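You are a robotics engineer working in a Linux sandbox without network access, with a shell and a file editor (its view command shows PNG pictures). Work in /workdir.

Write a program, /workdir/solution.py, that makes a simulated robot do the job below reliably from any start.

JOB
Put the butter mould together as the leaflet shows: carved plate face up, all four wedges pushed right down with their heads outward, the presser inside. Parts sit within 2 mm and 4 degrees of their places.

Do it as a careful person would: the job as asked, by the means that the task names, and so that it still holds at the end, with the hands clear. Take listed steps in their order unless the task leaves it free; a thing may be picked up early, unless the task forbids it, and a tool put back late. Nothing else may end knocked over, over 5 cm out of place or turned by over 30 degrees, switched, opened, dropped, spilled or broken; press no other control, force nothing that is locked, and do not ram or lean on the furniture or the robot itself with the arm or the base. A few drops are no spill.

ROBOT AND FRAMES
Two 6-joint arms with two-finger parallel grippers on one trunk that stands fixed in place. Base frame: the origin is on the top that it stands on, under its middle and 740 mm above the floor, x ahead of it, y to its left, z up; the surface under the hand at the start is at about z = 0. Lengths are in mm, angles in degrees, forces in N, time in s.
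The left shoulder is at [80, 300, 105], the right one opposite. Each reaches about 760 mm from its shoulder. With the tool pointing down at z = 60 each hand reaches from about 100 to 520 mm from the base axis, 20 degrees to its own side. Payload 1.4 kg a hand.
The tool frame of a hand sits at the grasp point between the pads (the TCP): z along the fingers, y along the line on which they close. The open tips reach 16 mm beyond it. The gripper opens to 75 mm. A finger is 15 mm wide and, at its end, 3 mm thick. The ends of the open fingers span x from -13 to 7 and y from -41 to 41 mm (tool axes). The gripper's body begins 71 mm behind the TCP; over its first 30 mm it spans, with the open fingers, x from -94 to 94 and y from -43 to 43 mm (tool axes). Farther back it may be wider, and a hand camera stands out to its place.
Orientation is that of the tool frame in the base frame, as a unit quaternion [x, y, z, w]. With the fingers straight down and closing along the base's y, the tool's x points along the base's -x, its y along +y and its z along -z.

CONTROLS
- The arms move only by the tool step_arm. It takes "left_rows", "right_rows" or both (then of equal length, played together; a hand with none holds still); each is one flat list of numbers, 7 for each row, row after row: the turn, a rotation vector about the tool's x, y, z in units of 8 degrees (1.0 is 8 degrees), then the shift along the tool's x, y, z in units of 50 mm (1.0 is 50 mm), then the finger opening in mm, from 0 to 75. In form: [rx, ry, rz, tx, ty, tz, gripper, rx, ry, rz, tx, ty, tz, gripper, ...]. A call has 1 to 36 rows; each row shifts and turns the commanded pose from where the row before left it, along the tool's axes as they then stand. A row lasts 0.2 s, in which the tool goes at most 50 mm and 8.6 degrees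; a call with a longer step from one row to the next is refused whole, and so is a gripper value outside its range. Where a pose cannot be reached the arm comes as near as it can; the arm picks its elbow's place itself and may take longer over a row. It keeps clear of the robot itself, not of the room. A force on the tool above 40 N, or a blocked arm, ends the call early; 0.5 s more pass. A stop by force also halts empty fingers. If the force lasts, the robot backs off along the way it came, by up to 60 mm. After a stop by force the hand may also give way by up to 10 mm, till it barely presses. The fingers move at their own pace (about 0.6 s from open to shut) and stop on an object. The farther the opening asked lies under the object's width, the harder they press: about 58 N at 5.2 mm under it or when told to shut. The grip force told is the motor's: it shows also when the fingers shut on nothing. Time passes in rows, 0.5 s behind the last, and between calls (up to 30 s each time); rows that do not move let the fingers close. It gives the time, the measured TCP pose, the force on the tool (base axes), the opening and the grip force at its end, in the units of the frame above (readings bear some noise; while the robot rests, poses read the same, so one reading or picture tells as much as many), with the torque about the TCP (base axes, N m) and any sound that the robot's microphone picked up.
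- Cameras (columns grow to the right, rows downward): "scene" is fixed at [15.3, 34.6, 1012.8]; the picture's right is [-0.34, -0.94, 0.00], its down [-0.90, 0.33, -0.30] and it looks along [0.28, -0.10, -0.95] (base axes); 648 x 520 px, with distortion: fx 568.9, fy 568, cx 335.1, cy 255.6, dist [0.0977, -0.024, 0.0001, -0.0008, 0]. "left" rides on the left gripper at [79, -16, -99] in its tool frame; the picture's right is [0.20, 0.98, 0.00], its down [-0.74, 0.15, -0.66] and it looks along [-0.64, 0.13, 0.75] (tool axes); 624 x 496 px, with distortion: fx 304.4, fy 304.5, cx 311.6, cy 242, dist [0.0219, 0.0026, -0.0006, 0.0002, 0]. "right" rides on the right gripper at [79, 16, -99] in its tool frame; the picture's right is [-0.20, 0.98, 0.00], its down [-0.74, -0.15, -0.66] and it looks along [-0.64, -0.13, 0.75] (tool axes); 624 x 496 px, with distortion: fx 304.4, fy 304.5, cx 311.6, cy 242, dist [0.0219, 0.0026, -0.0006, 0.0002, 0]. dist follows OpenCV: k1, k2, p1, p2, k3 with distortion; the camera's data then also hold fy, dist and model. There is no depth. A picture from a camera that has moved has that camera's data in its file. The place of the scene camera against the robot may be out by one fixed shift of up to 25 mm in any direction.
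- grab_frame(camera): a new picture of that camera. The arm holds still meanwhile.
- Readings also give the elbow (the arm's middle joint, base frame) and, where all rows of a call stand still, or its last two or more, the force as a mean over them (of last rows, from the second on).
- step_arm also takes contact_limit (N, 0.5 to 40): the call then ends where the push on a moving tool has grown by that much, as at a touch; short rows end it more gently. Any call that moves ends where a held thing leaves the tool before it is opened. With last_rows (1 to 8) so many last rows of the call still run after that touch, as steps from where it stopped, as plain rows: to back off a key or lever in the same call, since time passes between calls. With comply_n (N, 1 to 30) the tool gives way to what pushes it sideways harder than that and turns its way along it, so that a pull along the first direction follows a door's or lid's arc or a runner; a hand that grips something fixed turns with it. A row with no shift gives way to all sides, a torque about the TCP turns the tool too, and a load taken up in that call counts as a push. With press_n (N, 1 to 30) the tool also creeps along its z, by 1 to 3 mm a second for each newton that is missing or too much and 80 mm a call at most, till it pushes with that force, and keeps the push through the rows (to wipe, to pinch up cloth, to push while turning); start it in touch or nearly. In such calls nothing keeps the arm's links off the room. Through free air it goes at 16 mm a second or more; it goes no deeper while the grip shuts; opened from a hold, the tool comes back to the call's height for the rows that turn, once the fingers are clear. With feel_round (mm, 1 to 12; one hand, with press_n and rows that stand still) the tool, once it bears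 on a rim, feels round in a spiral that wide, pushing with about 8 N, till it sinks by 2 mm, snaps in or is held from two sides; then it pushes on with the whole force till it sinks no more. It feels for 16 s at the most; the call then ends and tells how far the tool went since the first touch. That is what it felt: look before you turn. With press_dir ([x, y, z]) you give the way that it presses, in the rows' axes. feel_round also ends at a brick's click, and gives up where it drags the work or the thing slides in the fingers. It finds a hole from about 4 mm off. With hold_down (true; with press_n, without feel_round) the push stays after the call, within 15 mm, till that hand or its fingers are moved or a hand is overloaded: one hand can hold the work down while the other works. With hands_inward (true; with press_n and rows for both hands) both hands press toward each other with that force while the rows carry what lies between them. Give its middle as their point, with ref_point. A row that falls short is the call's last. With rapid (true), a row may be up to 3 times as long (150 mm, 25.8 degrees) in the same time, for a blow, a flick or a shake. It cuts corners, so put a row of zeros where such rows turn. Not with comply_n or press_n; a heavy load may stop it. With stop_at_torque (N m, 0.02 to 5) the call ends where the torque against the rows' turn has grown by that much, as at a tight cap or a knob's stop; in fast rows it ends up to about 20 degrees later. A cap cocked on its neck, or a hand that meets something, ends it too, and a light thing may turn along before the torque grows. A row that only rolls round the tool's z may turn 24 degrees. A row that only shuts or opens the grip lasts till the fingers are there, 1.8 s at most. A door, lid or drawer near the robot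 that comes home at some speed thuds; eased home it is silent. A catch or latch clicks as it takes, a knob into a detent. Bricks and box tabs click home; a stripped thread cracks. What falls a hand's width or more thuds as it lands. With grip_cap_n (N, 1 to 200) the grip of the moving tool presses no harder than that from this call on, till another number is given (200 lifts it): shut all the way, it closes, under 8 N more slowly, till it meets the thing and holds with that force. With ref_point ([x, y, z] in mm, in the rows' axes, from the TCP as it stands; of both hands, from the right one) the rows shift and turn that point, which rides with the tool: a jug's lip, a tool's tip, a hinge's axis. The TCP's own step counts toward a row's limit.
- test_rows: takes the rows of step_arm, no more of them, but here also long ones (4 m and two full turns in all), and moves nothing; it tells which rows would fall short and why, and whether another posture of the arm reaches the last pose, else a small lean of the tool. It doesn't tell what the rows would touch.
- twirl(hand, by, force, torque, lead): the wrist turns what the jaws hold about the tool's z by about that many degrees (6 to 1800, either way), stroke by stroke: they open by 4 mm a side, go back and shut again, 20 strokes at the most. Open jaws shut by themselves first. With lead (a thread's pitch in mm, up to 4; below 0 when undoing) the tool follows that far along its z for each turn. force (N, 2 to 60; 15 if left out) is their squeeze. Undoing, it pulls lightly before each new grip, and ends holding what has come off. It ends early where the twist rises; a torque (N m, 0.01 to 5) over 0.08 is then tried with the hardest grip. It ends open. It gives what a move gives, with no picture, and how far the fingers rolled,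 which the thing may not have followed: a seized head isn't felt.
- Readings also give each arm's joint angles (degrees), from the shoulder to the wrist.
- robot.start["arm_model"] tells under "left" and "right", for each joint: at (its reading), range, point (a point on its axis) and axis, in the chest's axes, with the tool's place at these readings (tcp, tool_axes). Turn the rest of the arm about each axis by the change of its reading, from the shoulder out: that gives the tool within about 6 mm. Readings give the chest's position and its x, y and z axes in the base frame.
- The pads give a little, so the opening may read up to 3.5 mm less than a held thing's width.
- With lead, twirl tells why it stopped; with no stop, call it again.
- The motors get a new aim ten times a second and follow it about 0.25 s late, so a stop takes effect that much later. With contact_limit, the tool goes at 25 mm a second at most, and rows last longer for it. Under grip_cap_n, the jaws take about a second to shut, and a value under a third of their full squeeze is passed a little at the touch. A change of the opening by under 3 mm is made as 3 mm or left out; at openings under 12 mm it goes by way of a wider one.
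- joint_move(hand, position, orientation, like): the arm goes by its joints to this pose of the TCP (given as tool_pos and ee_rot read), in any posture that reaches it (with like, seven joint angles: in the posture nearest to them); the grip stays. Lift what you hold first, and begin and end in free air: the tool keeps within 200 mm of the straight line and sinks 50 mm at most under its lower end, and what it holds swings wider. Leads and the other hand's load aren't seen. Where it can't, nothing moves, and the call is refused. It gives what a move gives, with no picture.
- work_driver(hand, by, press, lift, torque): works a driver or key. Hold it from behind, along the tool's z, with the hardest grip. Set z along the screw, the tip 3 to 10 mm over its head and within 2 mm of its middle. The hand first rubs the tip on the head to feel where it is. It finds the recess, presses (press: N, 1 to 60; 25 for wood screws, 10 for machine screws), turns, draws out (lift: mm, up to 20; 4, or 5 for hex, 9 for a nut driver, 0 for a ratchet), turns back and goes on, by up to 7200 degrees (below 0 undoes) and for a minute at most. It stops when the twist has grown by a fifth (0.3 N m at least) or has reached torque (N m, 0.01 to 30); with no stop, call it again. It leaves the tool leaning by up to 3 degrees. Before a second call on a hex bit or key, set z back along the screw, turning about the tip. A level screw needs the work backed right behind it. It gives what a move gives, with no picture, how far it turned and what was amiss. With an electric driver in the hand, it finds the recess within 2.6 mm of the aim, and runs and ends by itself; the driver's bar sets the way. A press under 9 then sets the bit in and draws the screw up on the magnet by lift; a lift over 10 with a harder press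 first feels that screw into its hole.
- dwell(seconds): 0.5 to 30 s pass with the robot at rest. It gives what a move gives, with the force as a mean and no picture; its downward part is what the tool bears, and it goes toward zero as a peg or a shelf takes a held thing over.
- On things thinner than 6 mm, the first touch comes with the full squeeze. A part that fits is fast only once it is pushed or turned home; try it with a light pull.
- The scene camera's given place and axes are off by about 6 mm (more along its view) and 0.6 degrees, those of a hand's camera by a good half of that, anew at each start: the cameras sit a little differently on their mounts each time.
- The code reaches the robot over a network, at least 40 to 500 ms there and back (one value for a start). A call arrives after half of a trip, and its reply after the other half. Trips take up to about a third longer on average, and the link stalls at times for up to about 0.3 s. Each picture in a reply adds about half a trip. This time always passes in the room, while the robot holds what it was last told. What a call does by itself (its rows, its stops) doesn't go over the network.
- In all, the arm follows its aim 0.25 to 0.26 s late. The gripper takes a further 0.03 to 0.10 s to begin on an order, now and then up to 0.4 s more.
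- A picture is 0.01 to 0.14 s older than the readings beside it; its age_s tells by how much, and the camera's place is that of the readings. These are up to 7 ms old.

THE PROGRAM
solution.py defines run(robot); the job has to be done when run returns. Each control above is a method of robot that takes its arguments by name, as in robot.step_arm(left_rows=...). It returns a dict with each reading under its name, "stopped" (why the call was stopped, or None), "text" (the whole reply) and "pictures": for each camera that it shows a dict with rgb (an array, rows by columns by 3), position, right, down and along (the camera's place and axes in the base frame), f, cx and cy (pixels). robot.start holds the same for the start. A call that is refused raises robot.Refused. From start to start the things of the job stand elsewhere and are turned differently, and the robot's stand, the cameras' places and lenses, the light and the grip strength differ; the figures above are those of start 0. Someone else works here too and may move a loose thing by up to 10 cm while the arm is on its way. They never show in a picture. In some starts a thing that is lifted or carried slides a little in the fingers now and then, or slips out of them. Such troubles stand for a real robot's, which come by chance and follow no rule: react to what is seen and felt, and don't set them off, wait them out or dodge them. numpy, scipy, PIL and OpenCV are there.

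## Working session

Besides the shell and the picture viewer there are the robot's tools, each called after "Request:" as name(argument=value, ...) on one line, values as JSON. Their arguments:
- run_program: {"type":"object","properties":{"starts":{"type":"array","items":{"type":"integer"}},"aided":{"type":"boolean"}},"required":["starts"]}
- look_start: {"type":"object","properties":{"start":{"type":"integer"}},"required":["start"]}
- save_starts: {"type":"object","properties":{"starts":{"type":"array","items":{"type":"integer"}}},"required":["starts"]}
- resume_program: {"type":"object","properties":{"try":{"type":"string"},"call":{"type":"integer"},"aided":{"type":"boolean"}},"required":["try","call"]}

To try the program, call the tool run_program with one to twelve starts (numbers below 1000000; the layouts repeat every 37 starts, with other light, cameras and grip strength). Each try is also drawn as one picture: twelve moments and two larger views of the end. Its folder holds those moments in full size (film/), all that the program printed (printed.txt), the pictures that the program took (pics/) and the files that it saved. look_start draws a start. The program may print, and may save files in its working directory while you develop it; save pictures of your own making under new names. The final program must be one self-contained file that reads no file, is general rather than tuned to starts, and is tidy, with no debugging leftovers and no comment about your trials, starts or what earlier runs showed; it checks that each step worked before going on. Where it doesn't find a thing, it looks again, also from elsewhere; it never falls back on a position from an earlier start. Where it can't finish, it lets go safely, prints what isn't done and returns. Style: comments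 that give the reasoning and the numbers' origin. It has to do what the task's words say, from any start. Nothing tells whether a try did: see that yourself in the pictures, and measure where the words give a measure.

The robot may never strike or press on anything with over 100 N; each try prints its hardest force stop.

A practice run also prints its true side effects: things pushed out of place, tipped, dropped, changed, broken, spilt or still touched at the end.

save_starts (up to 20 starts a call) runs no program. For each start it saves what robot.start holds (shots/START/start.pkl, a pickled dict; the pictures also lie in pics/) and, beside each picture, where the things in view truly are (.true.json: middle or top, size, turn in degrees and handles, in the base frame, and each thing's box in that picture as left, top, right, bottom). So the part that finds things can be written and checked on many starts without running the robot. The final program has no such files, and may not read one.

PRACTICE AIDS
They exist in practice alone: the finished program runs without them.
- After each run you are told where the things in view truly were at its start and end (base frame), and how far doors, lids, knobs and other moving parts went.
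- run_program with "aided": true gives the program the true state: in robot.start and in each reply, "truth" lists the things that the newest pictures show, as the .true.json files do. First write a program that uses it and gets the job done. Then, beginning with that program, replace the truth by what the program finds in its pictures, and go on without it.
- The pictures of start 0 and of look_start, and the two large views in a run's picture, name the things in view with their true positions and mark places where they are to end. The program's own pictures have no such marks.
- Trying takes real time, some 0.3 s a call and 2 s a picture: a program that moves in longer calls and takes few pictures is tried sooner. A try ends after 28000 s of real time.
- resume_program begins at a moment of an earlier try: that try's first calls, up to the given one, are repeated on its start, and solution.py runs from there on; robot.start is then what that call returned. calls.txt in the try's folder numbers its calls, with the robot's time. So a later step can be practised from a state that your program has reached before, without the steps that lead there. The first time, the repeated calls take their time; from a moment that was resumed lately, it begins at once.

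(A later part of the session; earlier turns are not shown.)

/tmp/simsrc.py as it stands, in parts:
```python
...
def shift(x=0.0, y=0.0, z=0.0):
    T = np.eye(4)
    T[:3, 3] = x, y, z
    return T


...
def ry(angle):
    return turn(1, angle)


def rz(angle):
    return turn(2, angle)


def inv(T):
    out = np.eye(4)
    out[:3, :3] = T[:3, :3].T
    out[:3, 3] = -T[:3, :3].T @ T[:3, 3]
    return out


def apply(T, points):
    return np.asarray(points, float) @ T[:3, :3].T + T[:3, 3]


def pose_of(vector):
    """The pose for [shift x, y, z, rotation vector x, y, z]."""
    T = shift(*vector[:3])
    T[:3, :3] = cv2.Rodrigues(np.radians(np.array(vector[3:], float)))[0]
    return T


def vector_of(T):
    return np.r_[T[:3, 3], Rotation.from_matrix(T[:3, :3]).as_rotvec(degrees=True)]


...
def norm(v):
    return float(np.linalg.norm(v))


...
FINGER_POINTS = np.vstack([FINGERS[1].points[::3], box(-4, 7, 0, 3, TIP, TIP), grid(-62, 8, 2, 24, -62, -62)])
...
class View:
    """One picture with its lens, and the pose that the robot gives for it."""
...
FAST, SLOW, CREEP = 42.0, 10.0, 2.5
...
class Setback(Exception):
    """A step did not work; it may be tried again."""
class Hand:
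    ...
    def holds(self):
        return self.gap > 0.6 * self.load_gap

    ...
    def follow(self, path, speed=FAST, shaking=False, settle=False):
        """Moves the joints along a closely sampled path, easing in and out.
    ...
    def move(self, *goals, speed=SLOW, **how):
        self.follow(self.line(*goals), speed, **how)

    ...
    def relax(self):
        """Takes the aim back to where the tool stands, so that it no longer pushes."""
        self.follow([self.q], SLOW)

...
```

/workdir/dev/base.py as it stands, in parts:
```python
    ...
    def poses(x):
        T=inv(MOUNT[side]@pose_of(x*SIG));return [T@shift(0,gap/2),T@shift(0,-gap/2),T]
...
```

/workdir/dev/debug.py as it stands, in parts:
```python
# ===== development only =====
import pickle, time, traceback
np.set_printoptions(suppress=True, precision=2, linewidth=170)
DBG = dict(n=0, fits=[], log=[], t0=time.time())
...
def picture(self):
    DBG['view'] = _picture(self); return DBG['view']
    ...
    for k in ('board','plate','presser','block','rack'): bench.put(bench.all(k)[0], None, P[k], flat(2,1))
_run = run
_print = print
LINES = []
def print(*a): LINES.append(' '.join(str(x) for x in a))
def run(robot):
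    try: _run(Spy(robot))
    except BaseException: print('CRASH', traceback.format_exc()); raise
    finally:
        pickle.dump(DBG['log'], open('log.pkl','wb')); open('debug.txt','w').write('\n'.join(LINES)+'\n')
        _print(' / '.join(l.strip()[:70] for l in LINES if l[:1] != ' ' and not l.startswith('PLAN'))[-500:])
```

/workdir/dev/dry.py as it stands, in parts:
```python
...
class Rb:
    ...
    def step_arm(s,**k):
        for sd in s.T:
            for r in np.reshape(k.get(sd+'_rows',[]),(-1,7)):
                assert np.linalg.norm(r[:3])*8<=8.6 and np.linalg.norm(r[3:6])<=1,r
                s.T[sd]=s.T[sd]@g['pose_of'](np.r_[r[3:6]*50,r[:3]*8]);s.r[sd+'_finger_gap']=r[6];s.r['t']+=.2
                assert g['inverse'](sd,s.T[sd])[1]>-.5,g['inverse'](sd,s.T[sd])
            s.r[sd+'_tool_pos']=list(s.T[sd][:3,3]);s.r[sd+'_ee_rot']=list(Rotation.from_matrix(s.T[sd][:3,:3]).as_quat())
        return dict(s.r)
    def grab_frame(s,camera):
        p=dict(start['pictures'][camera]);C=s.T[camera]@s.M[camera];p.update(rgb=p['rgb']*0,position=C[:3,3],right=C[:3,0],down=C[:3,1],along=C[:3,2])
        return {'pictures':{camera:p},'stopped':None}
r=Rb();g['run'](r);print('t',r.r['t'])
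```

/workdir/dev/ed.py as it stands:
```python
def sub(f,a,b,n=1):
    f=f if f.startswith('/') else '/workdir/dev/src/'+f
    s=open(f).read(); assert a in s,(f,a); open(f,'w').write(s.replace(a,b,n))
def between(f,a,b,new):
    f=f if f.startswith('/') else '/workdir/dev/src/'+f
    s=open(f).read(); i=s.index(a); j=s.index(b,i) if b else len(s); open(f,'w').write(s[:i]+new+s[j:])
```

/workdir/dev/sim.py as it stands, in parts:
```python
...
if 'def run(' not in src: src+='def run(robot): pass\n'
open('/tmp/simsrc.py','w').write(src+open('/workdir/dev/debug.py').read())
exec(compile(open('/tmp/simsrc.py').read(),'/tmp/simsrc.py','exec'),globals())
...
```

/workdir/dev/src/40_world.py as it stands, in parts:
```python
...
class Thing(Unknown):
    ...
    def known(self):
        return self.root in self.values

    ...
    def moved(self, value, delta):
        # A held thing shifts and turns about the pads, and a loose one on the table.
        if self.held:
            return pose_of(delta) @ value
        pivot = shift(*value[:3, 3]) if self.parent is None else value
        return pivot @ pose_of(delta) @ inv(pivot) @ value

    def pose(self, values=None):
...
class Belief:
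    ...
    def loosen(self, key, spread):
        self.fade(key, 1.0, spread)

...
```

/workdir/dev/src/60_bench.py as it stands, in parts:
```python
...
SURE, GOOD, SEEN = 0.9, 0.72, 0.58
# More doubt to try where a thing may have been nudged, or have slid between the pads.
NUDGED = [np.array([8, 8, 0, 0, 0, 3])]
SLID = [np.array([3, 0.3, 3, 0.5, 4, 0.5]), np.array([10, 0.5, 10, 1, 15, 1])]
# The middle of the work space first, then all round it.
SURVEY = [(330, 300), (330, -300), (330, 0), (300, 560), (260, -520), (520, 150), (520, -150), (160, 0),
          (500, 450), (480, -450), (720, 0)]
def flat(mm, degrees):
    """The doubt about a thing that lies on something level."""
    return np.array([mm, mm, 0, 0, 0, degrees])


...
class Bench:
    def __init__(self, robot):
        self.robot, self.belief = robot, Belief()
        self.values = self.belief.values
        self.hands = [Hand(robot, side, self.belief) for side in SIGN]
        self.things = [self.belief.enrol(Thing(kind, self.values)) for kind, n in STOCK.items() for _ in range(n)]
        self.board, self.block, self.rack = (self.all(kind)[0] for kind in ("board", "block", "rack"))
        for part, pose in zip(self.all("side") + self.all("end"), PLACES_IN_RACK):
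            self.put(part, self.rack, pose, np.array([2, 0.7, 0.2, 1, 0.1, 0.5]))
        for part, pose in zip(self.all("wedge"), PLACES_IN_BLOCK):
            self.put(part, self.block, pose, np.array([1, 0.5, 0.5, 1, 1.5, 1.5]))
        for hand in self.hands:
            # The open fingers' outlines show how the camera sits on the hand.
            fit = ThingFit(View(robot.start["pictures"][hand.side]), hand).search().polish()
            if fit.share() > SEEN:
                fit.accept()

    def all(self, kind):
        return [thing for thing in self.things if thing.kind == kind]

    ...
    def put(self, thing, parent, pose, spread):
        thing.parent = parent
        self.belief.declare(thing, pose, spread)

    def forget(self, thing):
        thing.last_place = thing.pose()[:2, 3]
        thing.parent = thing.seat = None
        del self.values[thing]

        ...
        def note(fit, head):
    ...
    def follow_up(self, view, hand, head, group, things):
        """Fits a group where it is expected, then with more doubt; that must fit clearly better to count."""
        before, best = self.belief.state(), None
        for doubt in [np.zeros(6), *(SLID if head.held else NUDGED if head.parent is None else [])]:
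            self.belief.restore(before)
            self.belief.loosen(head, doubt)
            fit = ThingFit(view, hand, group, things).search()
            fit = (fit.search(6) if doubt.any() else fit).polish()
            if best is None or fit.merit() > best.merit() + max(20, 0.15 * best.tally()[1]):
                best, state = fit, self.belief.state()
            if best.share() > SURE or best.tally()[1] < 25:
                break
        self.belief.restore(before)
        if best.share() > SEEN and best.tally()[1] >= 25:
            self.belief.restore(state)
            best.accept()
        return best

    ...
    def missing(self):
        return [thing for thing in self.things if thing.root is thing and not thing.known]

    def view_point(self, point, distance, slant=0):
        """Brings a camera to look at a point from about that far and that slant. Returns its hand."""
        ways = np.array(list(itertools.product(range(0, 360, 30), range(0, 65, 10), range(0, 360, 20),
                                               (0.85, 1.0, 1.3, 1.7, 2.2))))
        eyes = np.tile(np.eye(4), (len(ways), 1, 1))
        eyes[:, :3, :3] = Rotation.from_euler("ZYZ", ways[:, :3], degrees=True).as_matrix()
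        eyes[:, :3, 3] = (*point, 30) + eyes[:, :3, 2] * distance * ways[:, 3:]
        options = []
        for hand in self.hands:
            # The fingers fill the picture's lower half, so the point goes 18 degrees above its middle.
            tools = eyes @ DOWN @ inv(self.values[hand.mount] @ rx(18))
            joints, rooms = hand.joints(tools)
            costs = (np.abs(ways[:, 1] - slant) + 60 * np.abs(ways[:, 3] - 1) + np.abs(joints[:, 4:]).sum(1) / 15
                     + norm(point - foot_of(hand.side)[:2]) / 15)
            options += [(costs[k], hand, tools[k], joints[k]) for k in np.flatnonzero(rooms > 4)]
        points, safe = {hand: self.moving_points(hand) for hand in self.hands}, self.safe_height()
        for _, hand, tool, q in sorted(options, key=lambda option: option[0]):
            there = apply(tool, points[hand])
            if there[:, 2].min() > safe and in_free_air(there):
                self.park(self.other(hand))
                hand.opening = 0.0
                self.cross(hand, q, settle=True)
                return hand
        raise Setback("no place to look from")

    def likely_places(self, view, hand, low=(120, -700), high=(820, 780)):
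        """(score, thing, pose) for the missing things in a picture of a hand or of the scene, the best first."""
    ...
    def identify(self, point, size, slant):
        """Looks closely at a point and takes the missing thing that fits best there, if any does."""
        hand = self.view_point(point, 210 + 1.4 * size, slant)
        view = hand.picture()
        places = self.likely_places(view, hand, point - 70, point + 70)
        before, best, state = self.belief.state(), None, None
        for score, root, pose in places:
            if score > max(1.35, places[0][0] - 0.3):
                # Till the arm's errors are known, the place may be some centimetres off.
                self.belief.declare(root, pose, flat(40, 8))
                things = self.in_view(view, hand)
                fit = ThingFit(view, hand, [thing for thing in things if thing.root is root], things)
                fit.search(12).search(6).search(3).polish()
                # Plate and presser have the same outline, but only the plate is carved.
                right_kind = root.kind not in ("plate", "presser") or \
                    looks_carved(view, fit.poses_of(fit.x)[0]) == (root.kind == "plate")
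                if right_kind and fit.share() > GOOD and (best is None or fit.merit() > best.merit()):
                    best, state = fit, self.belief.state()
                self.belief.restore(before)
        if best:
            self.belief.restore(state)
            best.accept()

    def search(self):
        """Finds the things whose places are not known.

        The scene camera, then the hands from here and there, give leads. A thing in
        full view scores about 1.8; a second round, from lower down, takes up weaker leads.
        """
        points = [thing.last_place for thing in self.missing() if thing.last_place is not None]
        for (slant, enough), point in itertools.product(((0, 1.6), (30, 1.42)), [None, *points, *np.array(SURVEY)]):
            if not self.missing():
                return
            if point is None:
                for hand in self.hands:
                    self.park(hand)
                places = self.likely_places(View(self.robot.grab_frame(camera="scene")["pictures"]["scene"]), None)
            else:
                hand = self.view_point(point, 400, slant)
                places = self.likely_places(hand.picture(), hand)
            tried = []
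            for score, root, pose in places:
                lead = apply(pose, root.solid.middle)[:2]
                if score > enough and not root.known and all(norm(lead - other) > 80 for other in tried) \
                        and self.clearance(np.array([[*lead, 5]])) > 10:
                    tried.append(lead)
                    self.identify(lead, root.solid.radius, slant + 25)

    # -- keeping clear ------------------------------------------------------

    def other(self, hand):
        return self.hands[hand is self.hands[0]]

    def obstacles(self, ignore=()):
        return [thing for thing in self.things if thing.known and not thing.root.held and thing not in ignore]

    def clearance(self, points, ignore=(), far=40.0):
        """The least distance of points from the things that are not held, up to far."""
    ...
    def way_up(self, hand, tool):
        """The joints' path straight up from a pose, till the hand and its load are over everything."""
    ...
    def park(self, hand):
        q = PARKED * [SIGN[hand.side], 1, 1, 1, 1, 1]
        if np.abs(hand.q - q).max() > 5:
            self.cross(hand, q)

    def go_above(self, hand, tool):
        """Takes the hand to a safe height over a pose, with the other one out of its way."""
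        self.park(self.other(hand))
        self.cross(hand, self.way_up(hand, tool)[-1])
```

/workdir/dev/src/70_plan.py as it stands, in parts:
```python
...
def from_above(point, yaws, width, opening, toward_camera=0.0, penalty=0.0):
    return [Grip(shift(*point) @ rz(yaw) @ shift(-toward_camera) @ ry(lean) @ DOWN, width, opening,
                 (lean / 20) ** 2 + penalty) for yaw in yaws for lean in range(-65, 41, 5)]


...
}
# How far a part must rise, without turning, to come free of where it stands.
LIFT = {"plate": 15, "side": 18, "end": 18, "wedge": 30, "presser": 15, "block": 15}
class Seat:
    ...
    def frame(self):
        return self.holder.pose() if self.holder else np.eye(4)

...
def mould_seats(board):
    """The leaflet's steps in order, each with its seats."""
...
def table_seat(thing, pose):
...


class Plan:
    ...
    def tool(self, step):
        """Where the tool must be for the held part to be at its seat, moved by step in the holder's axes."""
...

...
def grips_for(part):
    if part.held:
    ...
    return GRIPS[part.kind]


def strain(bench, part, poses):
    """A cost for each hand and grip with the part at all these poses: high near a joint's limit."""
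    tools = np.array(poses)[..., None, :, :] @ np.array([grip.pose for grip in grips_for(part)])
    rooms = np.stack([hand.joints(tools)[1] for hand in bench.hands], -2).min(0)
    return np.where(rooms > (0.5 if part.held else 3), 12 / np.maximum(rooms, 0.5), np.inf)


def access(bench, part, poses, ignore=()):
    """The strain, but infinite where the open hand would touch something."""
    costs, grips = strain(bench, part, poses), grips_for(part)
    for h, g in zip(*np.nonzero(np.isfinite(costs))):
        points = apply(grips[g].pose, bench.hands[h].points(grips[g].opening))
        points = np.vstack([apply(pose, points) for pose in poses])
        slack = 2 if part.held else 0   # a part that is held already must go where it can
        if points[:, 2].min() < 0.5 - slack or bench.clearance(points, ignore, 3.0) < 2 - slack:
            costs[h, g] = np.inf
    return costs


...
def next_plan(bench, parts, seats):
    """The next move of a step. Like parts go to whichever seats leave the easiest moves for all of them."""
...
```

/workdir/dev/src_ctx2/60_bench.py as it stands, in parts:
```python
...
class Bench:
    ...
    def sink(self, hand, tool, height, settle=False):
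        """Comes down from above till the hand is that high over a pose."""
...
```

View /workdir/start0/pics/000_scene.png

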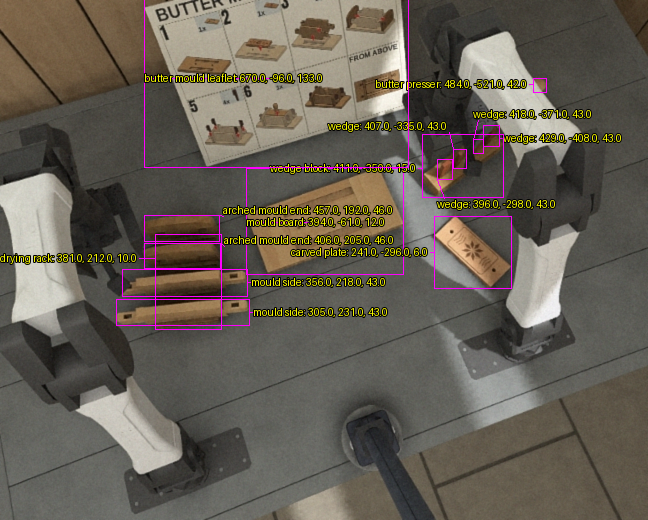

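```bash
cd /workdir/dev; cat > src/80_job.py <<'EOF'

# ---------------------------------------------------------------------------
# Handling one part
# ---------------------------------------------------------------------------

# The doubt about a part's pose between the pads just after the grip (mm, degrees).
IN_HAND = np.array([0.8, 0.5, 0.6, 1.0, 0.8, 0.8])
# How far a seated part can lie off its place, by the play of its joint.
PLAY = np.array([0.6, 0.6, 0.15, 0.4, 0.3, 0.4])
PRESS = 4.0  # mm beyond a touch; the soft arm then presses with about 1 N for each


def watch(bench, hand, *things):
    """Looks, and breaks off if one of these things is not where it should be."""
    verdicts = bench.look(hand)
    for thing in filter(None, things):
        if not thing.known or verdicts.get(thing) is False and thing.root is thing:
            raise Setback(f"the {thing.kind} is not where it was")
    return verdicts


def approach(bench, hand, part, grip):
    """Brings the hand down to a pose on a part, looking on the way."""
    planned = part.pose()
    hand.opening = grip.opening
    bench.go_above(hand, planned @ grip.pose)
    # At 34 mm the fingertips are still over the part, at 5 mm they are round it.
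    for height in (34, 5):
        watch(bench, hand, part)
        if norm((part.pose() - planned)[:3, 3]) > 25:
            raise Setback(f"the {part.kind} has been moved")
        hand.sink(part.pose() @ grip.pose, height, settle=height == 5)
    watch(bench, hand, part)
    hand.move(part.pose() @ grip.pose, speed=CREEP, shaking=True)


def grasp(bench, plan):
    hand, part, grip = plan.hand, plan.part, plan.grip
    approach(bench, hand, part, grip)
    error = vector_of(inv(hand.pose()) @ part.pose() @ grip.pose)
    hand.grip(0)
    # The pads give, so the opening reads up to 3.5 mm less than the part is wide.
    if not -4 < hand.gap - grip.width < 2.5:
        hand.grip(grip.opening)
        raise Setback(f"the fingers missed the {part.kind}")
    # The pads centre the part and square it up; only its error along them remains.
    bench.put(part, hand, pose_of(error * [1, 0, 1, 0, 1, 0]) @ inv(grip.pose), IN_HAND)
    hand.load, hand.load_gap, part.seat = part, hand.gap, None


def take(bench, plan):
    hand, part, holder = plan.hand, plan.part, plan.part.parent
    grasp(bench, plan)
    start = eased = hand.pose()
    if part.kind == "wedge" and holder:
        # A wedge that is drawn along one wall of its slot can jam there and lift the block.
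        mouth = part.pose() @ shift(5, 0, 24)
        eased = mouth @ ry(-2) @ inv(mouth) @ start
    hand.move(eased, shift(z=LIFT[part.kind]) @ eased, speed=2 * CREEP, shaking=True)
    if holder:
        bench.belief.loosen(holder, flat(1.5, 0.7))
    watch(bench, hand, part)


def bring(bench, plan):
    """Takes the held part to its seat's gate, looking and correcting till it is there within a millimetre."""
    hand, seat = plan.hand, plan.seat
    planned = seat.frame()
    bench.go_above(hand, plan.tool(shift(*seat.hover)))
    watch(bench, hand, plan.part, seat.holder)
    if norm((seat.frame() - planned)[:3, 3]) > 25:
        raise Setback("the board has been moved")
    hand.sink(plan.tool(shift(*seat.hover)), 0, settle=True)
    watch(bench, hand, plan.part, seat.holder)
    for _ in range(3 if seat.holder else 0):
        hand.move(plan.tool(shift(*seat.gate)), settle=True)
        watch(bench, hand, plan.part, seat.holder)
        miss = plan.miss()
        if norm(miss[:3] - seat.gate) < 1.2 and abs(miss[5]) < 0.6:
            break


def circle_on(plan, step, radius):
    """Rubs the part round on the rim that it stands on, tipped so that its leading edge can drop in."""
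    centre, goals = shift(*plan.pose[:3, 3]), []
    step = shift(*step[:2], plan.miss()[2] - PRESS)
    for angle in range(0, 405, 45):
        tipped = centre @ rz(angle) @ shift(radius) @ ry(0.4 * radius) @ rz(-angle) @ inv(centre)
        goals.append(plan.tool(step @ tipped))
    plan.hand.move(*goals, plan.tool(step), speed=1.5 * CREEP)


def lower_in(bench, plan):
    """Lowers the part in short steps; where one falls short, the part stands on a rim."""
    hand, seat = plan.hand, plan.seat
    height = seat.gate[2]
    while height > seat.last:
        height = max(height - (6.5 if height > seat.rim - 3 else 15), seat.last)
        step = seat.gate * height / seat.gate[2]
        hand.move(plan.tool(shift(*step[:2], plan.miss()[2] - 1)),
                  plan.tool(shift(*step[:2], height or -PRESS)), speed=CREEP, shaking=True)
        for radius in (3.0, 4.0, 5.0, 6.0, None):
            if plan.miss()[2] < height + (3.5 if height else 2.5):
                break
            if radius is None:
                raise Setback(f"the {plan.part.kind} does not go in")
            circle_on(plan, step, radius)
            bench.belief.loosen(seat.holder, flat(1.0, 0.3))


def slide_on(bench, plan):
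    """Slides an end over both tenons, and then up to the sides' shoulders."""
    out = np.sign(plan.pose[0, 3])
    # At 26 mm the tenons' tips have just come through.
    for x in (26, -PRESS, -PRESS, -2 * PRESS):
        plan.hand.move(plan.tool(shift(out * (out * plan.miss()[0] - 1), 0, 0.5)),
                       plan.tool(shift(out * x, 0, 0.5)), speed=CREEP, shaking=True)
        # The board is loose and gives way to a push, so only a picture tells how far the end has got.
        bench.belief.loosen(bench.board, flat(3.0, 1.0))
        watch(bench, plan.hand, plan.part, bench.board)
        left = out * plan.miss()[0]
        if left < 1.2:
            return
        if left > 36:
            break
    raise Setback("the end does not slide on")


def set_down(bench, plan):
    plan.hand.move(plan.tool(shift(*plan.seat.gate)), settle=True)
    # The arm's errors leave the top's height in doubt by a few millimetres.
    plan.hand.move(plan.tool(shift(z=-PRESS - 2)), speed=CREEP, shaking=True)


def release(bench, plan):
    hand, part, seat = plan.hand, plan.part, plan.seat
    hand.relax()
    hand.load = None
    hand.grip(min(75, hand.load_gap + 14))
    # A wedge drops its last 15 mm, or may stick on the way.
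    doubt = np.array([1.5, 1.5, 2 + seat.last / 3, 1.5, 1.5, 1.5]) if seat.holder else flat(5, 3)
    bench.put(part, seat.holder, plan.pose, doubt)
    hand.follow(bench.way_up(hand, hand.pose()), SLOW)
    hand.grip(75)
    if bench.look(hand, [part]).get(part) is False and part.known:
        bench.forget(part)
    if not part.known:
        raise Setback(f"the {part.kind} is not where it was put")
    miss = plan.miss()
    if seat.holder and (norm(miss[:2]) > 2 + seat.last / 5 or miss[2] > 2 + seat.last or norm(miss[3:]) > 4):
        grasp(bench, plan)
        raise Setback(f"the {part.kind} has not stayed in its seat")
    if seat.holder and not seat.last:
        bench.put(part, seat.holder, plan.pose, PLAY)
    part.seat = seat


def carry(bench, plan):
    if not plan.part.held:
        take(bench, plan)
    bring(bench, plan)
    if not plan.seat.holder:
        set_down(bench, plan)
    elif plan.part.kind == "end":
        slide_on(bench, plan)
    else:
        lower_in(bench, plan)
    release(bench, plan)


def recover(bench, plan):
    """After a setback: takes note of a lost load, draws a held one out of its seat, and lifts the hands."""
    for hand in bench.hands:
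        if hand.load:
            # The fingers need a moment to close on nothing.
            hand.note(bench.robot.dwell(seconds=0.7))
            if not hand.holds():
                bench.forget(hand.load)
                hand.load = None
        if plan and plan.part is hand.load and (not plan.seat.holder or plan.seat.holder.known):
            if norm(plan.miss()[:3]) < norm(plan.seat.gate):
                hand.move(*(plan.tool(shift(*step)) for step in (plan.seat.gate, plan.seat.hover)),
                          speed=2 * CREEP, shaking=True)
        hand.follow(bench.way_up(hand, hand.pose()), 2 * SLOW)


# ---------------------------------------------------------------------------
# The job
# ---------------------------------------------------------------------------

SPARE_MOVES = 8  # in one step, for detours and for tries that fail


def wanted(bench):
    return [bench.board] + [thing for thing in bench.things if thing.kind in LIFT and not thing.seat
                            and thing is not bench.block]


def fill(bench, parts, seats):
    """Puts the parts into the seats, planning afresh after each move."""
    trouble = None
    for spare in range(len(parts) + SPARE_MOVES, -1, -1):
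        waiting, plan = [part for part in parts if part.seat not in seats], None
        if not waiting:
            return
        if not spare:
            raise Setback(trouble or f"the {parts[0].kind} is out of reach")
        try:
            bench.search([bench.board, *waiting])
            plan = next_plan(bench, waiting, [seat for seat in seats if all(seat is not part.seat for part in parts)])
            if plan.part is bench.block and bench.block_home is None:
                bench.block_home = bench.block.pose()
            carry(bench, plan)
        except Setback as reason:
            trouble = str(reason)
            if plan is None:
                raise
            recover(bench, plan)


def push_home(bench, wedge):
    """Pushes a wedge right down with the shut fingertips, harder each time till it is seen to be down."""
    for force in (10, 10, 18, 26):
        try:
            bench.search([bench.board])
            costs = access(bench, wedge, [wedge.pose()], [wedge], PUSHES)
            costs = np.maximum(costs, strain(bench, wedge, [wedge.pose() @ shift(z=-force)], PUSHES))
            h, g = np.unravel_index((costs + [push.cost for push in PUSHES]).argmin(), costs.shape)
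            if not np.isfinite(costs[h, g]):
                raise Setback("no hand can push the wedge")
            hand, plan = bench.hands[h], Plan(0, bench.hands[h], wedge, PUSHES[g], wedge.seat, wedge.seat.poses[0])
            approach(bench, hand, wedge, plan.grip)
            hand.move(bench.board.pose() @ plan.pose @ shift(z=-force) @ plan.grip.pose, speed=CREEP)
            hand.move(shift(z=25) @ hand.pose())
            bench.belief.loosen(wedge, np.array([1, 0.5, 1 + abs(plan.miss()[2]), 1, 1, 1]))
            bench.belief.loosen(bench.board, flat(1.0, 0.3))
            hand.follow(bench.way_up(hand, hand.pose()), 2 * SLOW)
            hand.grip(75)
            if bench.look(hand, [wedge]).get(wedge) is not False and plan.miss()[2] < 1.5:
                return
        except Setback:
            recover(bench, None)
    raise Setback("a wedge does not go right down")


def run(robot):
    bench = Bench(robot)
    try:
        bench.search(bench.things)
        for seats in mould_seats(bench.board):
            parts = bench.all(seats[0].kind)
            fill(bench, parts, seats)
            if seats[0].kind == "wedge":
                for wedge in parts:
                    push_home(bench, wedge)
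        if bench.block_home is not None:
            fill(bench, [bench.block], [table_seat(bench.block, bench.block_home)])
    except Setback as reason:
        print("Not done:", reason)
    for hand in bench.hands:
        bench.park(hand)
EOF
python3 - <<'EOF'
from ed import *
sub('70_plan.py','''def strain(bench, part, poses):
    """A cost for each hand and grip with the part at all these poses: high near a joint's limit."""
    tools = np.array(poses)[..., None, :, :] @ np.array([grip.pose for grip in grips_for(part)])''','''def strain(bench, part, poses, grips=None):
    """A cost for each hand and grip with the part at all these poses: high near a joint's limit."""
    tools = np.array(poses)[..., None, :, :] @ np.array([grip.pose for grip in grips or grips_for(part)])''')
sub('70_plan.py','''def access(bench, part, poses, ignore=()):
    """The strain, but infinite where the open hand would touch something."""
    costs, grips = strain(bench, part, poses), grips_for(part)''','''def access(bench, part, poses, ignore=(), grips=None):
    """The strain, but infinite where the open hand would touch something."""
    costs, grips = strain(bench, part, poses, grips), grips or grips_for(part)''')
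sub('70_plan.py','''# How far a part must rise''','''

def fingertips_on(point):
    """Poses in which the shut fingers' lowest edge touches a point."""
    edge = FINGER_POINTS * (1, 0, 1)
    pushes = from_above(point, (0, 90, 180, 270), 0, 0)
    for push in pushes:
        points = apply(push.pose, edge)
        push.pose = shift(*point - points[points[:, 2] < points[:, 2].min() + 0.5].mean(0)) @ push.pose
    return pushes


PUSHES = fingertips_on((8, 0, 74))
# How far a part must rise''')
sub('60_bench.py','''        for part, pose in zip(self.all("side")''','''        self.block_home = None   # where the block belongs, once it has been moved
        for part, pose in zip(self.all("side")''')
between('60_bench.py','    def search(self):','    # -- keeping clear','''    def search(self, wanted):
        """Finds those of the wanted things whose places are not known.

        The scene camera, then the hands from here and there, give leads. A thing in
        full view scores about 1.8; a second round, from lower down, takes up weaker leads.
        """
        points = [thing.last_place for thing in self.missing() if thing.last_place is not None]
        for (slant, enough), point in itertools.product(((0, 1.6), (30, 1.42)), [None, *points, *np.array(SURVEY)]):
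            if all(thing.known for thing in wanted):
                return
            tried = []
            for score, root, pose in self.leads(point, slant):
                lead = apply(pose, root.solid.middle)[:2]
                if score > enough and not root.known and all(norm(lead - other) > 80 for other in tried) \\
                        and self.clearance(np.array([[*lead, 5]])) > 10:
                    tried.append(lead)
                    self.identify(lead, root.solid.radius, slant + 25)
        for thing in wanted:
            if not thing.known:
                raise Setback(f"the {thing.root.kind} is nowhere to be seen")

    def leads(self, point, slant):
        """Likely places round a point, or all over the table as the scene camera shows it."""
        if point is None:
            for hand in self.hands:
                self.park(hand)
            return self.likely_places(View(self.robot.grab_frame(camera="scene")["pictures"]["scene"]), None)
        hand = self.view_point(point, 400, slant)
        return self.likely_places(hand.picture(), hand) if hand else []

''')
sub('60_bench.py','''                return hand
        raise Setback("no place to look from")''','''                return hand
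        return None''')
sub('60_bench.py','''that slant. Returns its hand."""''','''that slant. Returns its hand, if one can."""''')
sub('60_bench.py','''        hand = self.view_point(point, 210 + 1.4 * size, slant)
''','''        hand = self.view_point(point, 210 + 1.4 * size, slant)
        if not hand:
            return
''')
sub('60_bench.py','''[np.zeros(6), *(SLID if head.held else NUDGED if head.parent is None else [])]''','''[np.zeros(6), *(SLID if head.held else ASKEW if head.parent else NUDGED)]''')
sub('60_bench.py','''# More doubt to try where a thing may have been nudged, or have slid between the pads.
NUDGED = [np.array([8, 8, 0, 0, 0, 3])]
''','''# More doubt to try where a thing may have been nudged, sit askew on its seat, or have slid between the pads.
NUDGED = [np.array([8, 8, 0, 0, 0, 3])]
ASKEW = [np.array([4, 4, 6, 5, 5, 4])]
''')
s=open('debug.py').read()
s=s.replace("_run = run\n",'''def traced(name, before=None, after=None):
    f = globals()[name]
    def g(*a, **k):
        if before: before(*a, **k)
        r = f(*a, **k)
        if after: after(r, *a, **k)
        return r
    globals()[name] = g
def now(): return 'c%d t%.0f'%(DBG.get('calls',0), DBG.get('reply',{}).get('t',0))
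def tell_plan(p, bench, *a):
    print('PLAN', now(), p.part.kind, p.hand.side, 'lean %.0f'%np.degrees(np.arccos(-p.grip.pose[2,2])), 'width', p.grip.width, 'from', p.part.pose()[:3,3], 'to', 'board' if p.seat.holder else 'table', p.pose[:3,3], 'cost %.1f'%p.cost)
traced('next_plan', after=tell_plan)
traced('grasp', after=lambda r,b,p: print('  grasped gap %.1f'%p.hand.gap, 'err', vector_of(p.part.values[p.part]@p.grip.pose)))
traced('take', after=lambda r,b,p: print('  lifted', now(), 'err', vector_of(p.part.values[p.part]@p.grip.pose)))
traced('bring', after=lambda r,b,p: print('  brought', now(), p.miss()-np.r_[p.seat.gate,0,0,0], 'inhand', vector_of(p.part.values[p.part]@p.grip.pose)))
traced('circle_on', before=lambda p,s,r: print('circle', p.part.kind, r, 'z %.1f'%p.miss()[2]), after=lambda _,p,s,r: print('  circled', p.miss(), force(p.hand)))
for _n in ('lower_in','slide_on','set_down'): traced(_n, after=lambda r,b,p: print('  down', now(), p.miss(), force(p.hand)))
traced('recover', before=lambda b,p: print('SETBACK', now(), sys.exc_info()[1]))
traced('push_home', before=lambda b,w: print('PLAN push', now()))
_miss = Plan.miss
def miss(self):
    m = _miss(self); who = sys._getframe(1).f_code.co_name
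    if who in ('release','push_home','slide_on','lower_in') and LINES[-1] != '    %s %s'%(who, m): print('    %s %s'%(who, m))
    return m
Plan.miss = miss
_run = run
''')
s=s.replace("import pickle, time, traceback","import pickle, sys, time, traceback")
s=s.replace("except BaseException: print('CRASH', traceback.format_exc()); raise","except Exception as e: print(' ', traceback.format_exc()); print('CRASH', repr(e))")
s=s.replace("    finally:\n","    finally:\n        print('END', now(), 'real %.0f'%(time.time()-DBG['t0']))\n")
open('debug.py','w').write(s)
EOF
python3 build.py debug; cat > /tmp/dry2.py <<'EOF'
import re
s=open('/workdir/dev/dry.py').read()
s=s.replace("r=Rb();g['run'](r);print('t',r.r['t'])","""
def search(self,wanted):
    if not self.board.known: g['truth_survey'](self,start['truth'])
g['Bench'].search=search
def look(self,hand,doubtful=(),view=None): return {}
g['Bench'].look=look
_grasp=g['grasp']
def grasp(b,p):
    Rb.w=p.grip.width; _grasp(b,p)
g['grasp']=grasp
Rb.w=0
r=Rb();g['run'](r);print('t',r.r['t'])""").replace("s.r[sd+'_finger_gap']=r[6]","s.r[sd+'_finger_gap']=r[6] or Rb.w")
s=s.replace("    def grab_frame","    def dwell(s,seconds): return dict(s.r)\n    def grab_frame")
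open('/workdir/dev/dry.py','w').write(s)
EOF
python3 /tmp/dry2.py; time python3 dry.py 0; grep -v "^    " /tmp/dry/debug.txt | cut -c1-170 | head -70
```

```text
END c197 t248 real 3
t 248.19999999999445
PLAN c0 t0 plate right lean 5 width 56 from [ 241. -296.    0.] to board [ 0.  0. 16.] cost 1.5
  grasped gap 56.0 err [0. 0. 0. 0. 0. 0.]
  lifted c7 t9 err [0. 0. 0. 0. 0. 0.]
  brought c10 t16 [ 0. -0.  0. -0. -0. -0.] inhand [0. 0. 0. 0. 0. 0.]
  down c12 t17 [-0.  0. -4.  0.  0.  0.] [-1.2 -0.3 -0.9]
PLAN c16 t20 side left lean 15 width 15 from [305.32 230.87   8.  ] to board [  0.  -36.5  11. ] cost 2.2
  grasped gap 15.0 err [0. 0. 0. 0. 0. 0.]
  lifted c23 t33 err [0. 0. 0. 0. 0. 0.]
  brought c26 t41 [ 0. -0. -0.  0. -0.  0.] inhand [0. 0. 0. 0. 0. 0.]
  down c28 t42 [-0.  0. -4. -0.  0. -0.] [ 0.5  0.1 -0.2]
PLAN c32 t44 side left lean 30 width 15 from [355.77 218.29   8.  ] to board [ 0.  36.5 11. ] cost 4.4
  grasped gap 15.0 err [ 0.  0. -0.  0.  0.  0.]
  lifted c38 t50 err [ 0.  0. -0.  0.  0.  0.]
  brought c41 t57 [ 0.  0. -0.  0. -0. -0.] inhand [ 0.  0. -0.  0.  0.  0.]
  down c43 t59 [ 0.  0. -4.  0. -0. -0.] [ 0.5  0.1 -0.2]
PLAN c47 t61 end left lean 10 width 14 from [456.68 193.13   8.  ] to board [-77.   0.  16.] cost 2.2
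  grasped gap 14.0 err [-0.  0.  0.  0.  0.  0.]
  lifted c53 t67 err [-0.  0.  0.  0.  0.  0.]
  brought c56 t76 [-0.  0.  0. -0.  0.  0.] inhand [-0.  0.  0.  0.  0.  0.]
  down c58 t80 [ 4.   0.   0.5  0.  -0.  -0. ] [ 0.5  0.1 -0.2]
PLAN c62 t82 end right lean 45 width 14 from [406.23 205.71   8.  ] to board [77.  0. 16.] cost 7.3
  grasped gap 14.0 err [-0.  0. -0.  0. -0.  0.]
  lifted c69 t94 err [-0.  0. -0.  0. -0.  0.]
  brought c72 t102 [ 0. -0. -0.  0. -0. -0.] inhand [-0.  0. -0.  0. -0.  0.]
  down c74 t106 [-4.  -0.   0.5  0.   0.   0. ] [-1.2 -0.3 -0.9]
PLAN c78 t108 wedge right lean 0 width 7 from [ 403.25 -324.66    6.  ] to board [ 84.  -36.5  20.4] cost 2.3
  grasped gap 7.0 err [-0.  0. -0.  0.  0.  0.]
  lifted c84 t116 err [-0.  0. -0.  0.  0.  0.]
  brought c87 t122 [-0. -0. -0. -0. -0.  0.] inhand [-0.  0. -0.  0.  0.  0.]
  down c90 t124 [ 1.07  0.   15.   -0.   -0.   -0.  ] [-1.2 -0.3 -0.9]
PLAN c94 t126 wedge right lean 20 width 7 from [ 414.36 -361.      6.  ] to board [-84.  -36.5  20.4] cost 2.8
  grasped gap 7.0 err [ 0.  0. -0.  0.  0.  0.]
  lifted c100 t132 err [ 0.  0. -0.  0.  0.  0.]
  brought c103 t142 [ 0. -0. -0. -0. -0. -0.] inhand [ 0.  0. -0.  0.  0.  0.]
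  down c106 t144 [-1.07  0.   15.    0.   -0.    0.  ] [-1.2 -0.3 -0.9]
PLAN c110 t146 wedge right lean 10 width 7 from [ 392.14 -288.32    6.  ] to board [84.  36.5 20.4] cost 3.8
  grasped gap 7.0 err [ 0.  0. -0.  0.  0.  0.]
  lifted c116 t153 err [ 0.  0. -0.  0.  0.  0.]
  brought c119 t159 [ 0.  0. -0.  0.  0.  0.] inhand [ 0.  0. -0.  0.  0.  0.]
  down c122 t161 [ 1.07 -0.   15.   -0.   -0.   -0.  ] [-1.2 -0.3 -0.9]
PLAN c126 t162 wedge right lean 35 width 7 from [ 425.47 -397.34    6.  ] to board [-84.   36.5  20.4] cost 5.0
  grasped gap 7.0 err [ 0.  0. -0.  0.  0.  0.]
  lifted c132 t173 err [ 0.  0. -0.  0.  0.  0.]
  brought c135 t183 [-0.  0. -0. -0. -0. -0.] inhand [ 0.  0. -0.  0.  0.  0.]
  down c138 t185 [-1.07  0.   15.   -0.    0.    0.  ] [-1.2 -0.3 -0.9]
PLAN push c142 t187
PLAN push c150 t196
PLAN push c158 t202
PLAN push c167 t213
PLAN c175 t219 presser right lean 20 width 28 from [ 484. -521.    0.] to board [ 0.  0. 27.] cost 2.7
  grasped gap 28.0 err [-0.  0.  0.  0.  0.  0.]
  lifted c182 t229 err [-0.  0.  0.  0.  0.  0.]
  brought c185 t237 [-0.  0. -0. -0.  0. -0.] inhand [-0.  0.  0.  0.  0.  0.]
  down c192 t243 [ 0.  0. -4. -0.  0. -0.] [-1.2 -0.3 -0.9]
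END c197 t248 real 3
real	0m4.413s
user	0m4.482s
sys	0m0.112s
```

Request:
run_program(starts=[0,2], aided=true)

```text
start 0: the program ran to its end; ended at 137 s after 67 calls; force stops 0; side effects: none; picture: runs/014_start0/film.png
truly, at the start (base frame, mm): mould board middle [394.0, -61.0, 12.0], turned -89.0 degrees; carved plate middle [241.0, -296.0, 6.0], turned -157.0 degrees; mould side middle [305.0, 231.0, 43.0], turned -104.0 degrees; arched mould end middle [406.0, 205.0, 46.0], turned -14.0 degrees; wedge middle [396.0, -298.0, 43.0], turned -73.0 degrees; wedge middle [407.0, -335.0, 43.0], turned -73.0 degrees; mould side middle [356.0, 218.0, 43.0], turned -104.0 degrees; arched mould end middle [457.0, 192.0, 46.0], turned -14.0 degrees; wedge middle [418.0, -371.0, 43.0], turned -73.0 degrees; wedge middle [429.0, -408.0, 43.0], turned -73.0 degrees; butter presser middle [484.0, -521.0, 42.0], turned -156.0 degrees; wedge block middle [411.0, -350.0, 15.0], turned -73.0 degrees; drying rack middle [381.0, 212.0, 10.0], turned -14.0 degrees; butter mould leaflet middle [670.0, -96.0, 133.0], turned -92.0 degrees
truly, at the end (base frame, mm): mould board middle [394.0, -61.0, 12.0], turned -89.0 degrees; carved plate middle [395.0, -61.0, 22.0], turned -89.0 degrees; mould side middle [358.0, -61.0, 46.0], turned -89.0 degrees; arched mould end middle [406.0, 205.0, 46.0], turned -14.0 degrees; wedge middle [396.0, -298.0, 43.0], turned -73.0 degrees; wedge middle [407.0, -335.0, 43.0], turned -73.0 degrees; mould side middle [356.0, 218.0, 43.0], turned -104.0 degrees; arched mould end middle [457.0, 192.0, 46.0], turned -14.0 degrees; wedge middle [418.0, -371.0, 43.0], turned -73.0 degrees; wedge middle [429.0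, -408.0, 43.0], turned -73.0 degrees; butter presser middle [484.0, -521.0, 42.0], turned -156.0 degrees; wedge block middle [411.0, -350.0, 15.0], turned -73.0 degrees; drying rack middle [381.0, 212.0, 10.0], turned -14.0 degrees
Not done: no hand can move the side / END c67 t137 real 119

start 2: the program ran to its end; ended at 174 s after 77 calls; force stops 0; side effects: mould side0 is still touched; picture: runs/014_start2/film.png
truly, at the start (base frame, mm): mould board middle [294.0, 173.0, 12.0], turned 78.0 degrees; carved plate middle [320.0, -100.0, 6.0], turned -93.0 degrees; mould side middle [171.0, 472.0, 43.0], turned -99.0 degrees; arched mould end middle [274.0, 456.0, 46.0], turned -9.0 degrees; wedge middle [433.0, -57.0, 43.0], turned -82.0 degrees; wedge middle [438.0, -95.0, 43.0], turned -82.0 degrees; mould side middle [223.0, 464.0, 43.0], turned -99.0 degrees; arched mould end middle [325.0, 448.0, 46.0], turned -9.0 degrees; wedge middle [443.0, -132.0, 43.0], turned -82.0 degrees; wedge middle [448.0, -170.0, 43.0], turned -82.0 degrees; butter presser middle [255.0, -327.0, 42.0], turned -121.0 degrees; drying rack middle [248.0, 460.0, 10.0], turned -9.0 degrees; wedge block middle [440.0, -110.0, 15.0], turned -82.0 degrees
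truly, at the end (base frame, mm): mould board middle [294.0, 173.0, 12.0], turned 78.0 degrees; carved plate middle [294.0, 173.0, 22.0], turned -101.0 degrees; mould side middle [331.0, 166.0, 56.0], turned 79.0 degrees; arched mould end middle [274.0, 456.0, 46.0], turned -9.0 degrees; wedge middle [433.0, -57.0, 43.0], turned -82.0 degrees; wedge middle [438.0, -95.0, 43.0], turned -82.0 degrees; mould side middle [258.0, 181.0, 46.0], turned 79.0 degrees; arched mould end middle [325.0, 448.0, 46.0], turned -9.0 degrees; wedge middle [443.0, -132.0, 43.0], turned -82.0 degrees; wedge middle [448.0, -170.0, 43.0], turned -82.0 degrees; butter presser middle [255.0, -327.0, 42.0], turned -121.0 degrees; butter mould leaflet middle [637.0, 137.0, 133.0], turned -74.0 degrees; drying rack middle [248.0, 460.0, 10.0], turned -9.0 degrees; wedge block middle [440.0, -110.0, 15.0], turned -82.0 degrees
solution.py:673: RuntimeWarning: overflow encountered in matmul
  return pivot @ pose_of(delta) @ inv(pivot) @ value
solution.py:673: RuntimeWarning: invalid value encountered in matmul
  return pivot @ pose_of(delta) @ inv(pivot) @ value
solution.py:353: RuntimeWarning: overflow encountered in multiply
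  r2 = np.minimum(x * x + y * y, 4.0)
solution.py:356: RuntimeWarning: overflow encountered in multiply
  u = x * radial + 2 * p1 * x * y + p2 * (r2 + 2 * x * x)
solution.py:357: RuntimeWarning: overflow encountered in multiply
  v = y * radial + 2 * p2 * x * y + p1 * (r2 + 2 * y * y)
solution.py:356: RuntimeWarning: invalid value encountered in add
  u = x * radial + 2 * p1 * x * y + p2 * (r2 + 2 * x * x)
solution.py:357: RuntimeWarning: invalid value encountered in add
  v = y * radial + 2 * p2 * x * y + p1 * (r2 + 2 * y * y)
  s = (x.conj() * x).real
solution.py:115: RuntimeWarning: overflow encountered in matmul
  along = rays @ (self.middle - eye)
solution.py:117: RuntimeWarning: overflow encountered in multiply
  near = np.flatnonzero(along * np.abs(along) >= reach * (rays * rays).sum(1)) if reach > 0 \
solution.py:352: RuntimeWarning: invalid value encountered in divide
  x, y = (points[..., :2] / np.maximum(points[..., 2:], 1.0)).T
CRASH ValueError('cannot convert float NaN to integer') / END c77 t173 real 147
```

```bash
cd /workdir/dev; python3 - <<'EOF'
from ed import *
sub('40_world.py','''        pivot = shift(*value[:3, 3]) if self.parent is None else value
        return pivot @ pose_of(delta) @ inv(pivot) @ value
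''','''        if self.parent is None:
            return shift(*value[:3, 3]) @ pose_of(delta) @ shift(*-value[:3, 3]) @ value
        return value @ pose_of(delta)
''')
EOF
cut -c1-230 ../runs/014_start0/debug.txt | head -70
```

```text
   places (3.1s) pre 2.00 (480,-540,22) pre 2.00 (480,-540,-157) boa 2.00 (390,-80,90) boa 2.00 (390,-80,-90) pla 1.98 (240,-315,22) pla 1.98 (240,-315,-157) rac 1.98 (375,195,-14) blo 1.98 (410,-370,105)
  look 0 r call 5 (0.0s) 
   places (0.8s) pre 1.98 (490,-520,22) pre 1.98 (490,-520,-157) pla 1.89 (490,-520,-157) pla 1.89 (490,-520,22) blo 1.88 (485,-515,22) blo 1.88 (485,-515,-157) pre 1.64 (495,-510,150) pre 1.64 (495,-510,-30)
   carved 0.04
   carved 0.04
   carved 0.04
   carved 0.04
  IDENT 1 r call 5 (1.5s) REJ pre 229/0.86 | pre 233/0.88 | REJ pla 189/0.83 | REJ pla 189/0.84 | REJ wed 53/0.13 wed 56/0.27 wed 57/0.35 wed 61/0.05 blo 170/0.38 | REJ wed 58/0.09 wed 51/0.31 wed 52/0.23 wed 53/0.15 blo 167/0.38
  look 2 r call 7 (0.0s) REJ 
   places (0.7s) blo 1.80 (445,-65,90) blo 1.80 (445,-65,-90) rac 1.80 (390,-45,97) blo 1.79 (440,-10,90) blo 1.79 (440,-10,-90) boa 1.79 (390,-60,90) boa 1.79 (390,-60,-90) rac 1.74 (385,-75,-90)
   carved 0.01
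   carved 0.00
   carved 0.07
   carved 0.07
  IDENT 3 r call 7 (3.2s) REJ sid 220/0.08 sid 186/0.03 end 131/0.27 end 98/0.19 rac 363/0.16 | REJ sid 144/0.06 sid 184/0.16 end 136/0.30 end 91/0.09 rac 366/0.14 | REJ sid 220/0.06 sid 214/0.15 end 122/0.11 end 136/0.07 rac 384/
  look 4 r call 9 (0.0s) pre 207/0.82
   places (0.5s) pla 1.96 (245,-300,-157) pla 1.96 (245,-300,22) blo 1.77 (240,-295,14) blo 1.76 (240,-295,-165) blo 1.49 (295,-290,172) blo 1.49 (295,-290,-7) pla 1.45 (190,-320,22) pla 1.45 (190,-320,-157)
   carved 0.26
   carved 0.26
  IDENT 5 r call 9 (1.1s) REJ pla 198/0.98 | pla 198/0.99 | REJ wed 63/0.25 wed 66/0.30 wed 74/0.32 wed 77/0.23 blo 142/0.51 | REJ wed 79/0.15 wed 72/0.39 wed 64/0.25 wed 71/0.32 blo 142/0.49
  look 6 l call 12 (0.0s) boa 75/0.97
   places (0.4s) rac 1.91 (390,215,-14) rac 1.81 (390,210,165) rac 1.78 (385,225,105) rac 1.78 (380,205,-127) blo 1.65 (325,235,75) blo 1.65 (325,235,-105) blo 1.61 (445,165,0) blo 1.61 (430,165,180)
  IDENT 7 l call 12 (1.9s) sid 249/0.84 sid 176/0.93 end 152/0.85 end 146/0.86 rac 296/0.47 | REJ sid 226/0.19 sid 237/0.23 end 115/0.38 end 146/0.35 rac 307/0.34 | REJ sid 238/0.13 sid 225/0.17 end 77/0.26 end 103/0.20 rac 417/0.
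  look 8 r call 15 (0.0s) pla 71/0.90 pre 97/0.93
   places (0.2s) blo 1.97 (415,-350,105) blo 1.97 (415,-350,-75) blo 1.66 (430,-405,-75) blo 1.65 (430,-405,105)
  IDENT 9 r call 15 (0.6s) REJ wed 52/0.33 wed 55/0.44 wed 63/0.63 wed 61/0.44 blo 166/0.97 | wed 68/0.90 wed 64/0.83 wed 57/0.86 wed 60/0.88 blo 168/0.99
PLAN c15 t45 plate right lean 5 width 56 from [ 244.59 -295.07    0.  ] to board [ 0.  0. 16.] cost 1.6
  look 10 r call 17 (0.2s) boa 216/0.95 pla 159/1.00 wed 59/0.78 wed 14/0.86 blo 123/0.93 pre 221/0.92
  look 11 r call 19 (0.1s) boa 9/1.00 pla 167/1.00 blo 42/0.90 pre 69/0.80
  look 12 r call 21 (0.3s) REJ pla 170/0.95 pre 28/0.46 | pla 170/0.95 | REJ pre 27/0.44 | REJ pre 28/0.46
  grasped gap 54.9 err [1.56 0.   0.55 0.   0.11 0.  ]
  look 13 r call 25 (0.4s) REJ blo 14/1.00 pre 41/0.56 | REJ blo 14/1.00 | REJ pre 40/0.57 | REJ pre 39/0.59 | pla 143/0.99
  lifted c25 t60 err [ 0.79 -0.03  0.53 -0.11  0.14  0.05]
  look 14 r call 27 (0.5s) REJ boa 221/1.00 sid 7/1.00 end 19/0.68 end 5/1.00 rac 56/0.61 | boa 221/1.00 | sid 7/1.00 end 19/0.68 end 5/1.00 rac 56/0.61 | REJ sid 7/1.00 end 23/0.61 end 5/1.00 rac 58/0.60 | pla 143/0.97
  look 15 r call 29 (0.2s) boa 209/0.89 | pla 144/1.00
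  look 16 r call 31 (0.2s) boa 203/0.90 | pla 144/0.97
  brought c31 t71 [ 0.49 -0.51 -0.05 -0.28  0.04  0.  ] inhand [ 0.83 -0.07  0.42 -0.24  0.34  0.08]
    lower_in [ 0.49 -0.51 11.95 -0.28  0.04  0.  ]
    lower_in [ 0.27  0.41  6.68 -0.18  0.08  0.1 ]
    lower_in [ 0.22  1.11 -0.23  0.07  0.17 -0.13]
  down c33 t74 [ 0.22  1.11 -0.23  0.07  0.17 -0.13] [0.3 2.3 1.6]
  look 17 r call 38 (0.5s) boa 367/0.93 sid 28/0.68 end 55/0.67 end 30/0.93 rac 231/0.79 | pla 155/0.87 | REJ pla 155/0.87
    release [ 0.61  0.52 -0.08 -0.09 -0.08  0.04]
PLAN c38 t80 side left lean 15 width 15 from [308.3  233.02   8.02] to board [  0.  -36.5  11. ] cost 2.2
  look 18 l call 41 (0.6s) boa 84/0.76 pla 17/0.88 sid 198/0.89 sid 165/0.91 end 210/0.85 end 176/0.87 rac 388/0.69
  look 19 l call 43 (0.5s) boa 54/0.91 pla 6/0.83 sid 213/0.84 sid 145/0.86 end 197/0.88 end 99/0.89 rac 359/0.67
  look 20 l call 45 (0.5s) boa 18/0.83 sid 238/0.84 sid 142/0.80 end 165/0.88 end 48/0.81 rac 286/0.69
  grasped gap 14.3 err [-0.14  0.    1.36 -0.    0.07  0.  ]
  look 21 l call 49 (0.4s) boa 50/0.90 pla 21/0.76 sid 153/0.81 end 174/0.82 end 53/0.85 rac 329/0.81 | sid 155/0.90
  lifted c49 t102 err [-0.79  0.05  1.36  0.08  0.08  0.08]
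  look 22 l call 51 (0.6s) boa 264/0.86 pla 38/1.00 wed 1/0.00 wed 4/0.50 wed 3/1.00 pre 2/1.00 | sid 152/0.82 | REJ sid 151/0.79 | REJ sid 148/0.78
  look 23 l call 53 (0.6s) boa 224/0.95 pla 107/0.81 blo 5/1.00 | sid 154/0.85 | REJ sid 153/0.86 | REJ sid 154/0.88
  look 24 l call 55 (0.8s) boa 230/0.93 pla 101/0.87 blo 6/1.00 | sid 154/0.87 | REJ sid 154/0.87 | REJ sid 156/0.87
  look 25 l call 57 (0.5s) boa 270/0.95 pla 96/0.84 blo 3/1.00 | sid 154/0.86 | REJ sid 154/0.88 | REJ sid 154/0.87
  look 26 l call 59 (0.4s) boa 225/0.95 pla 98/0.84 blo 5/1.00 | sid 154/0.89 | REJ sid 154/0.89 | REJ sid 154/0.87
  brought c59 t120 [-2.2  -1.74  0.77 -0.41  0.22 -0.08] inhand [-1.01  0.06  1.37 -0.   -0.17  0.2 ]
    lower_in [-2.2  -2.74  9.77 -0.41  0.22 -0.08]
    lower_in [ 1.09 -0.74  5.47  0.12 -0.09  0.01]
    lower_in [ 1.38  1.2  -0.72  0.27 -0.26  0.03]
  down c61 t124 [ 1.38  1.2  -0.72  0.27 -0.26  0.03] [ 2.3 -1.1  0.6]
  look 27 l call 66 (0.9s) REJ boa 281/0.90 pla 86/0.78 wed 46/0.78 wed 30/0.67 wed 10/0.40 wed 5/0.40 blo 92/0.74 pre 72/0.78 | boa 279/0.91 pla 86/0.79 pre 68/0.78 | wed 47/0.74 wed 29/0.66 wed 10/0.40 wed 4/0.25 blo 92/0.73 | R
    release [0.22 0.86 0.03 0.59 0.05 0.09]
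Not done: no hand can move the side
END c67 t137 real 119
```

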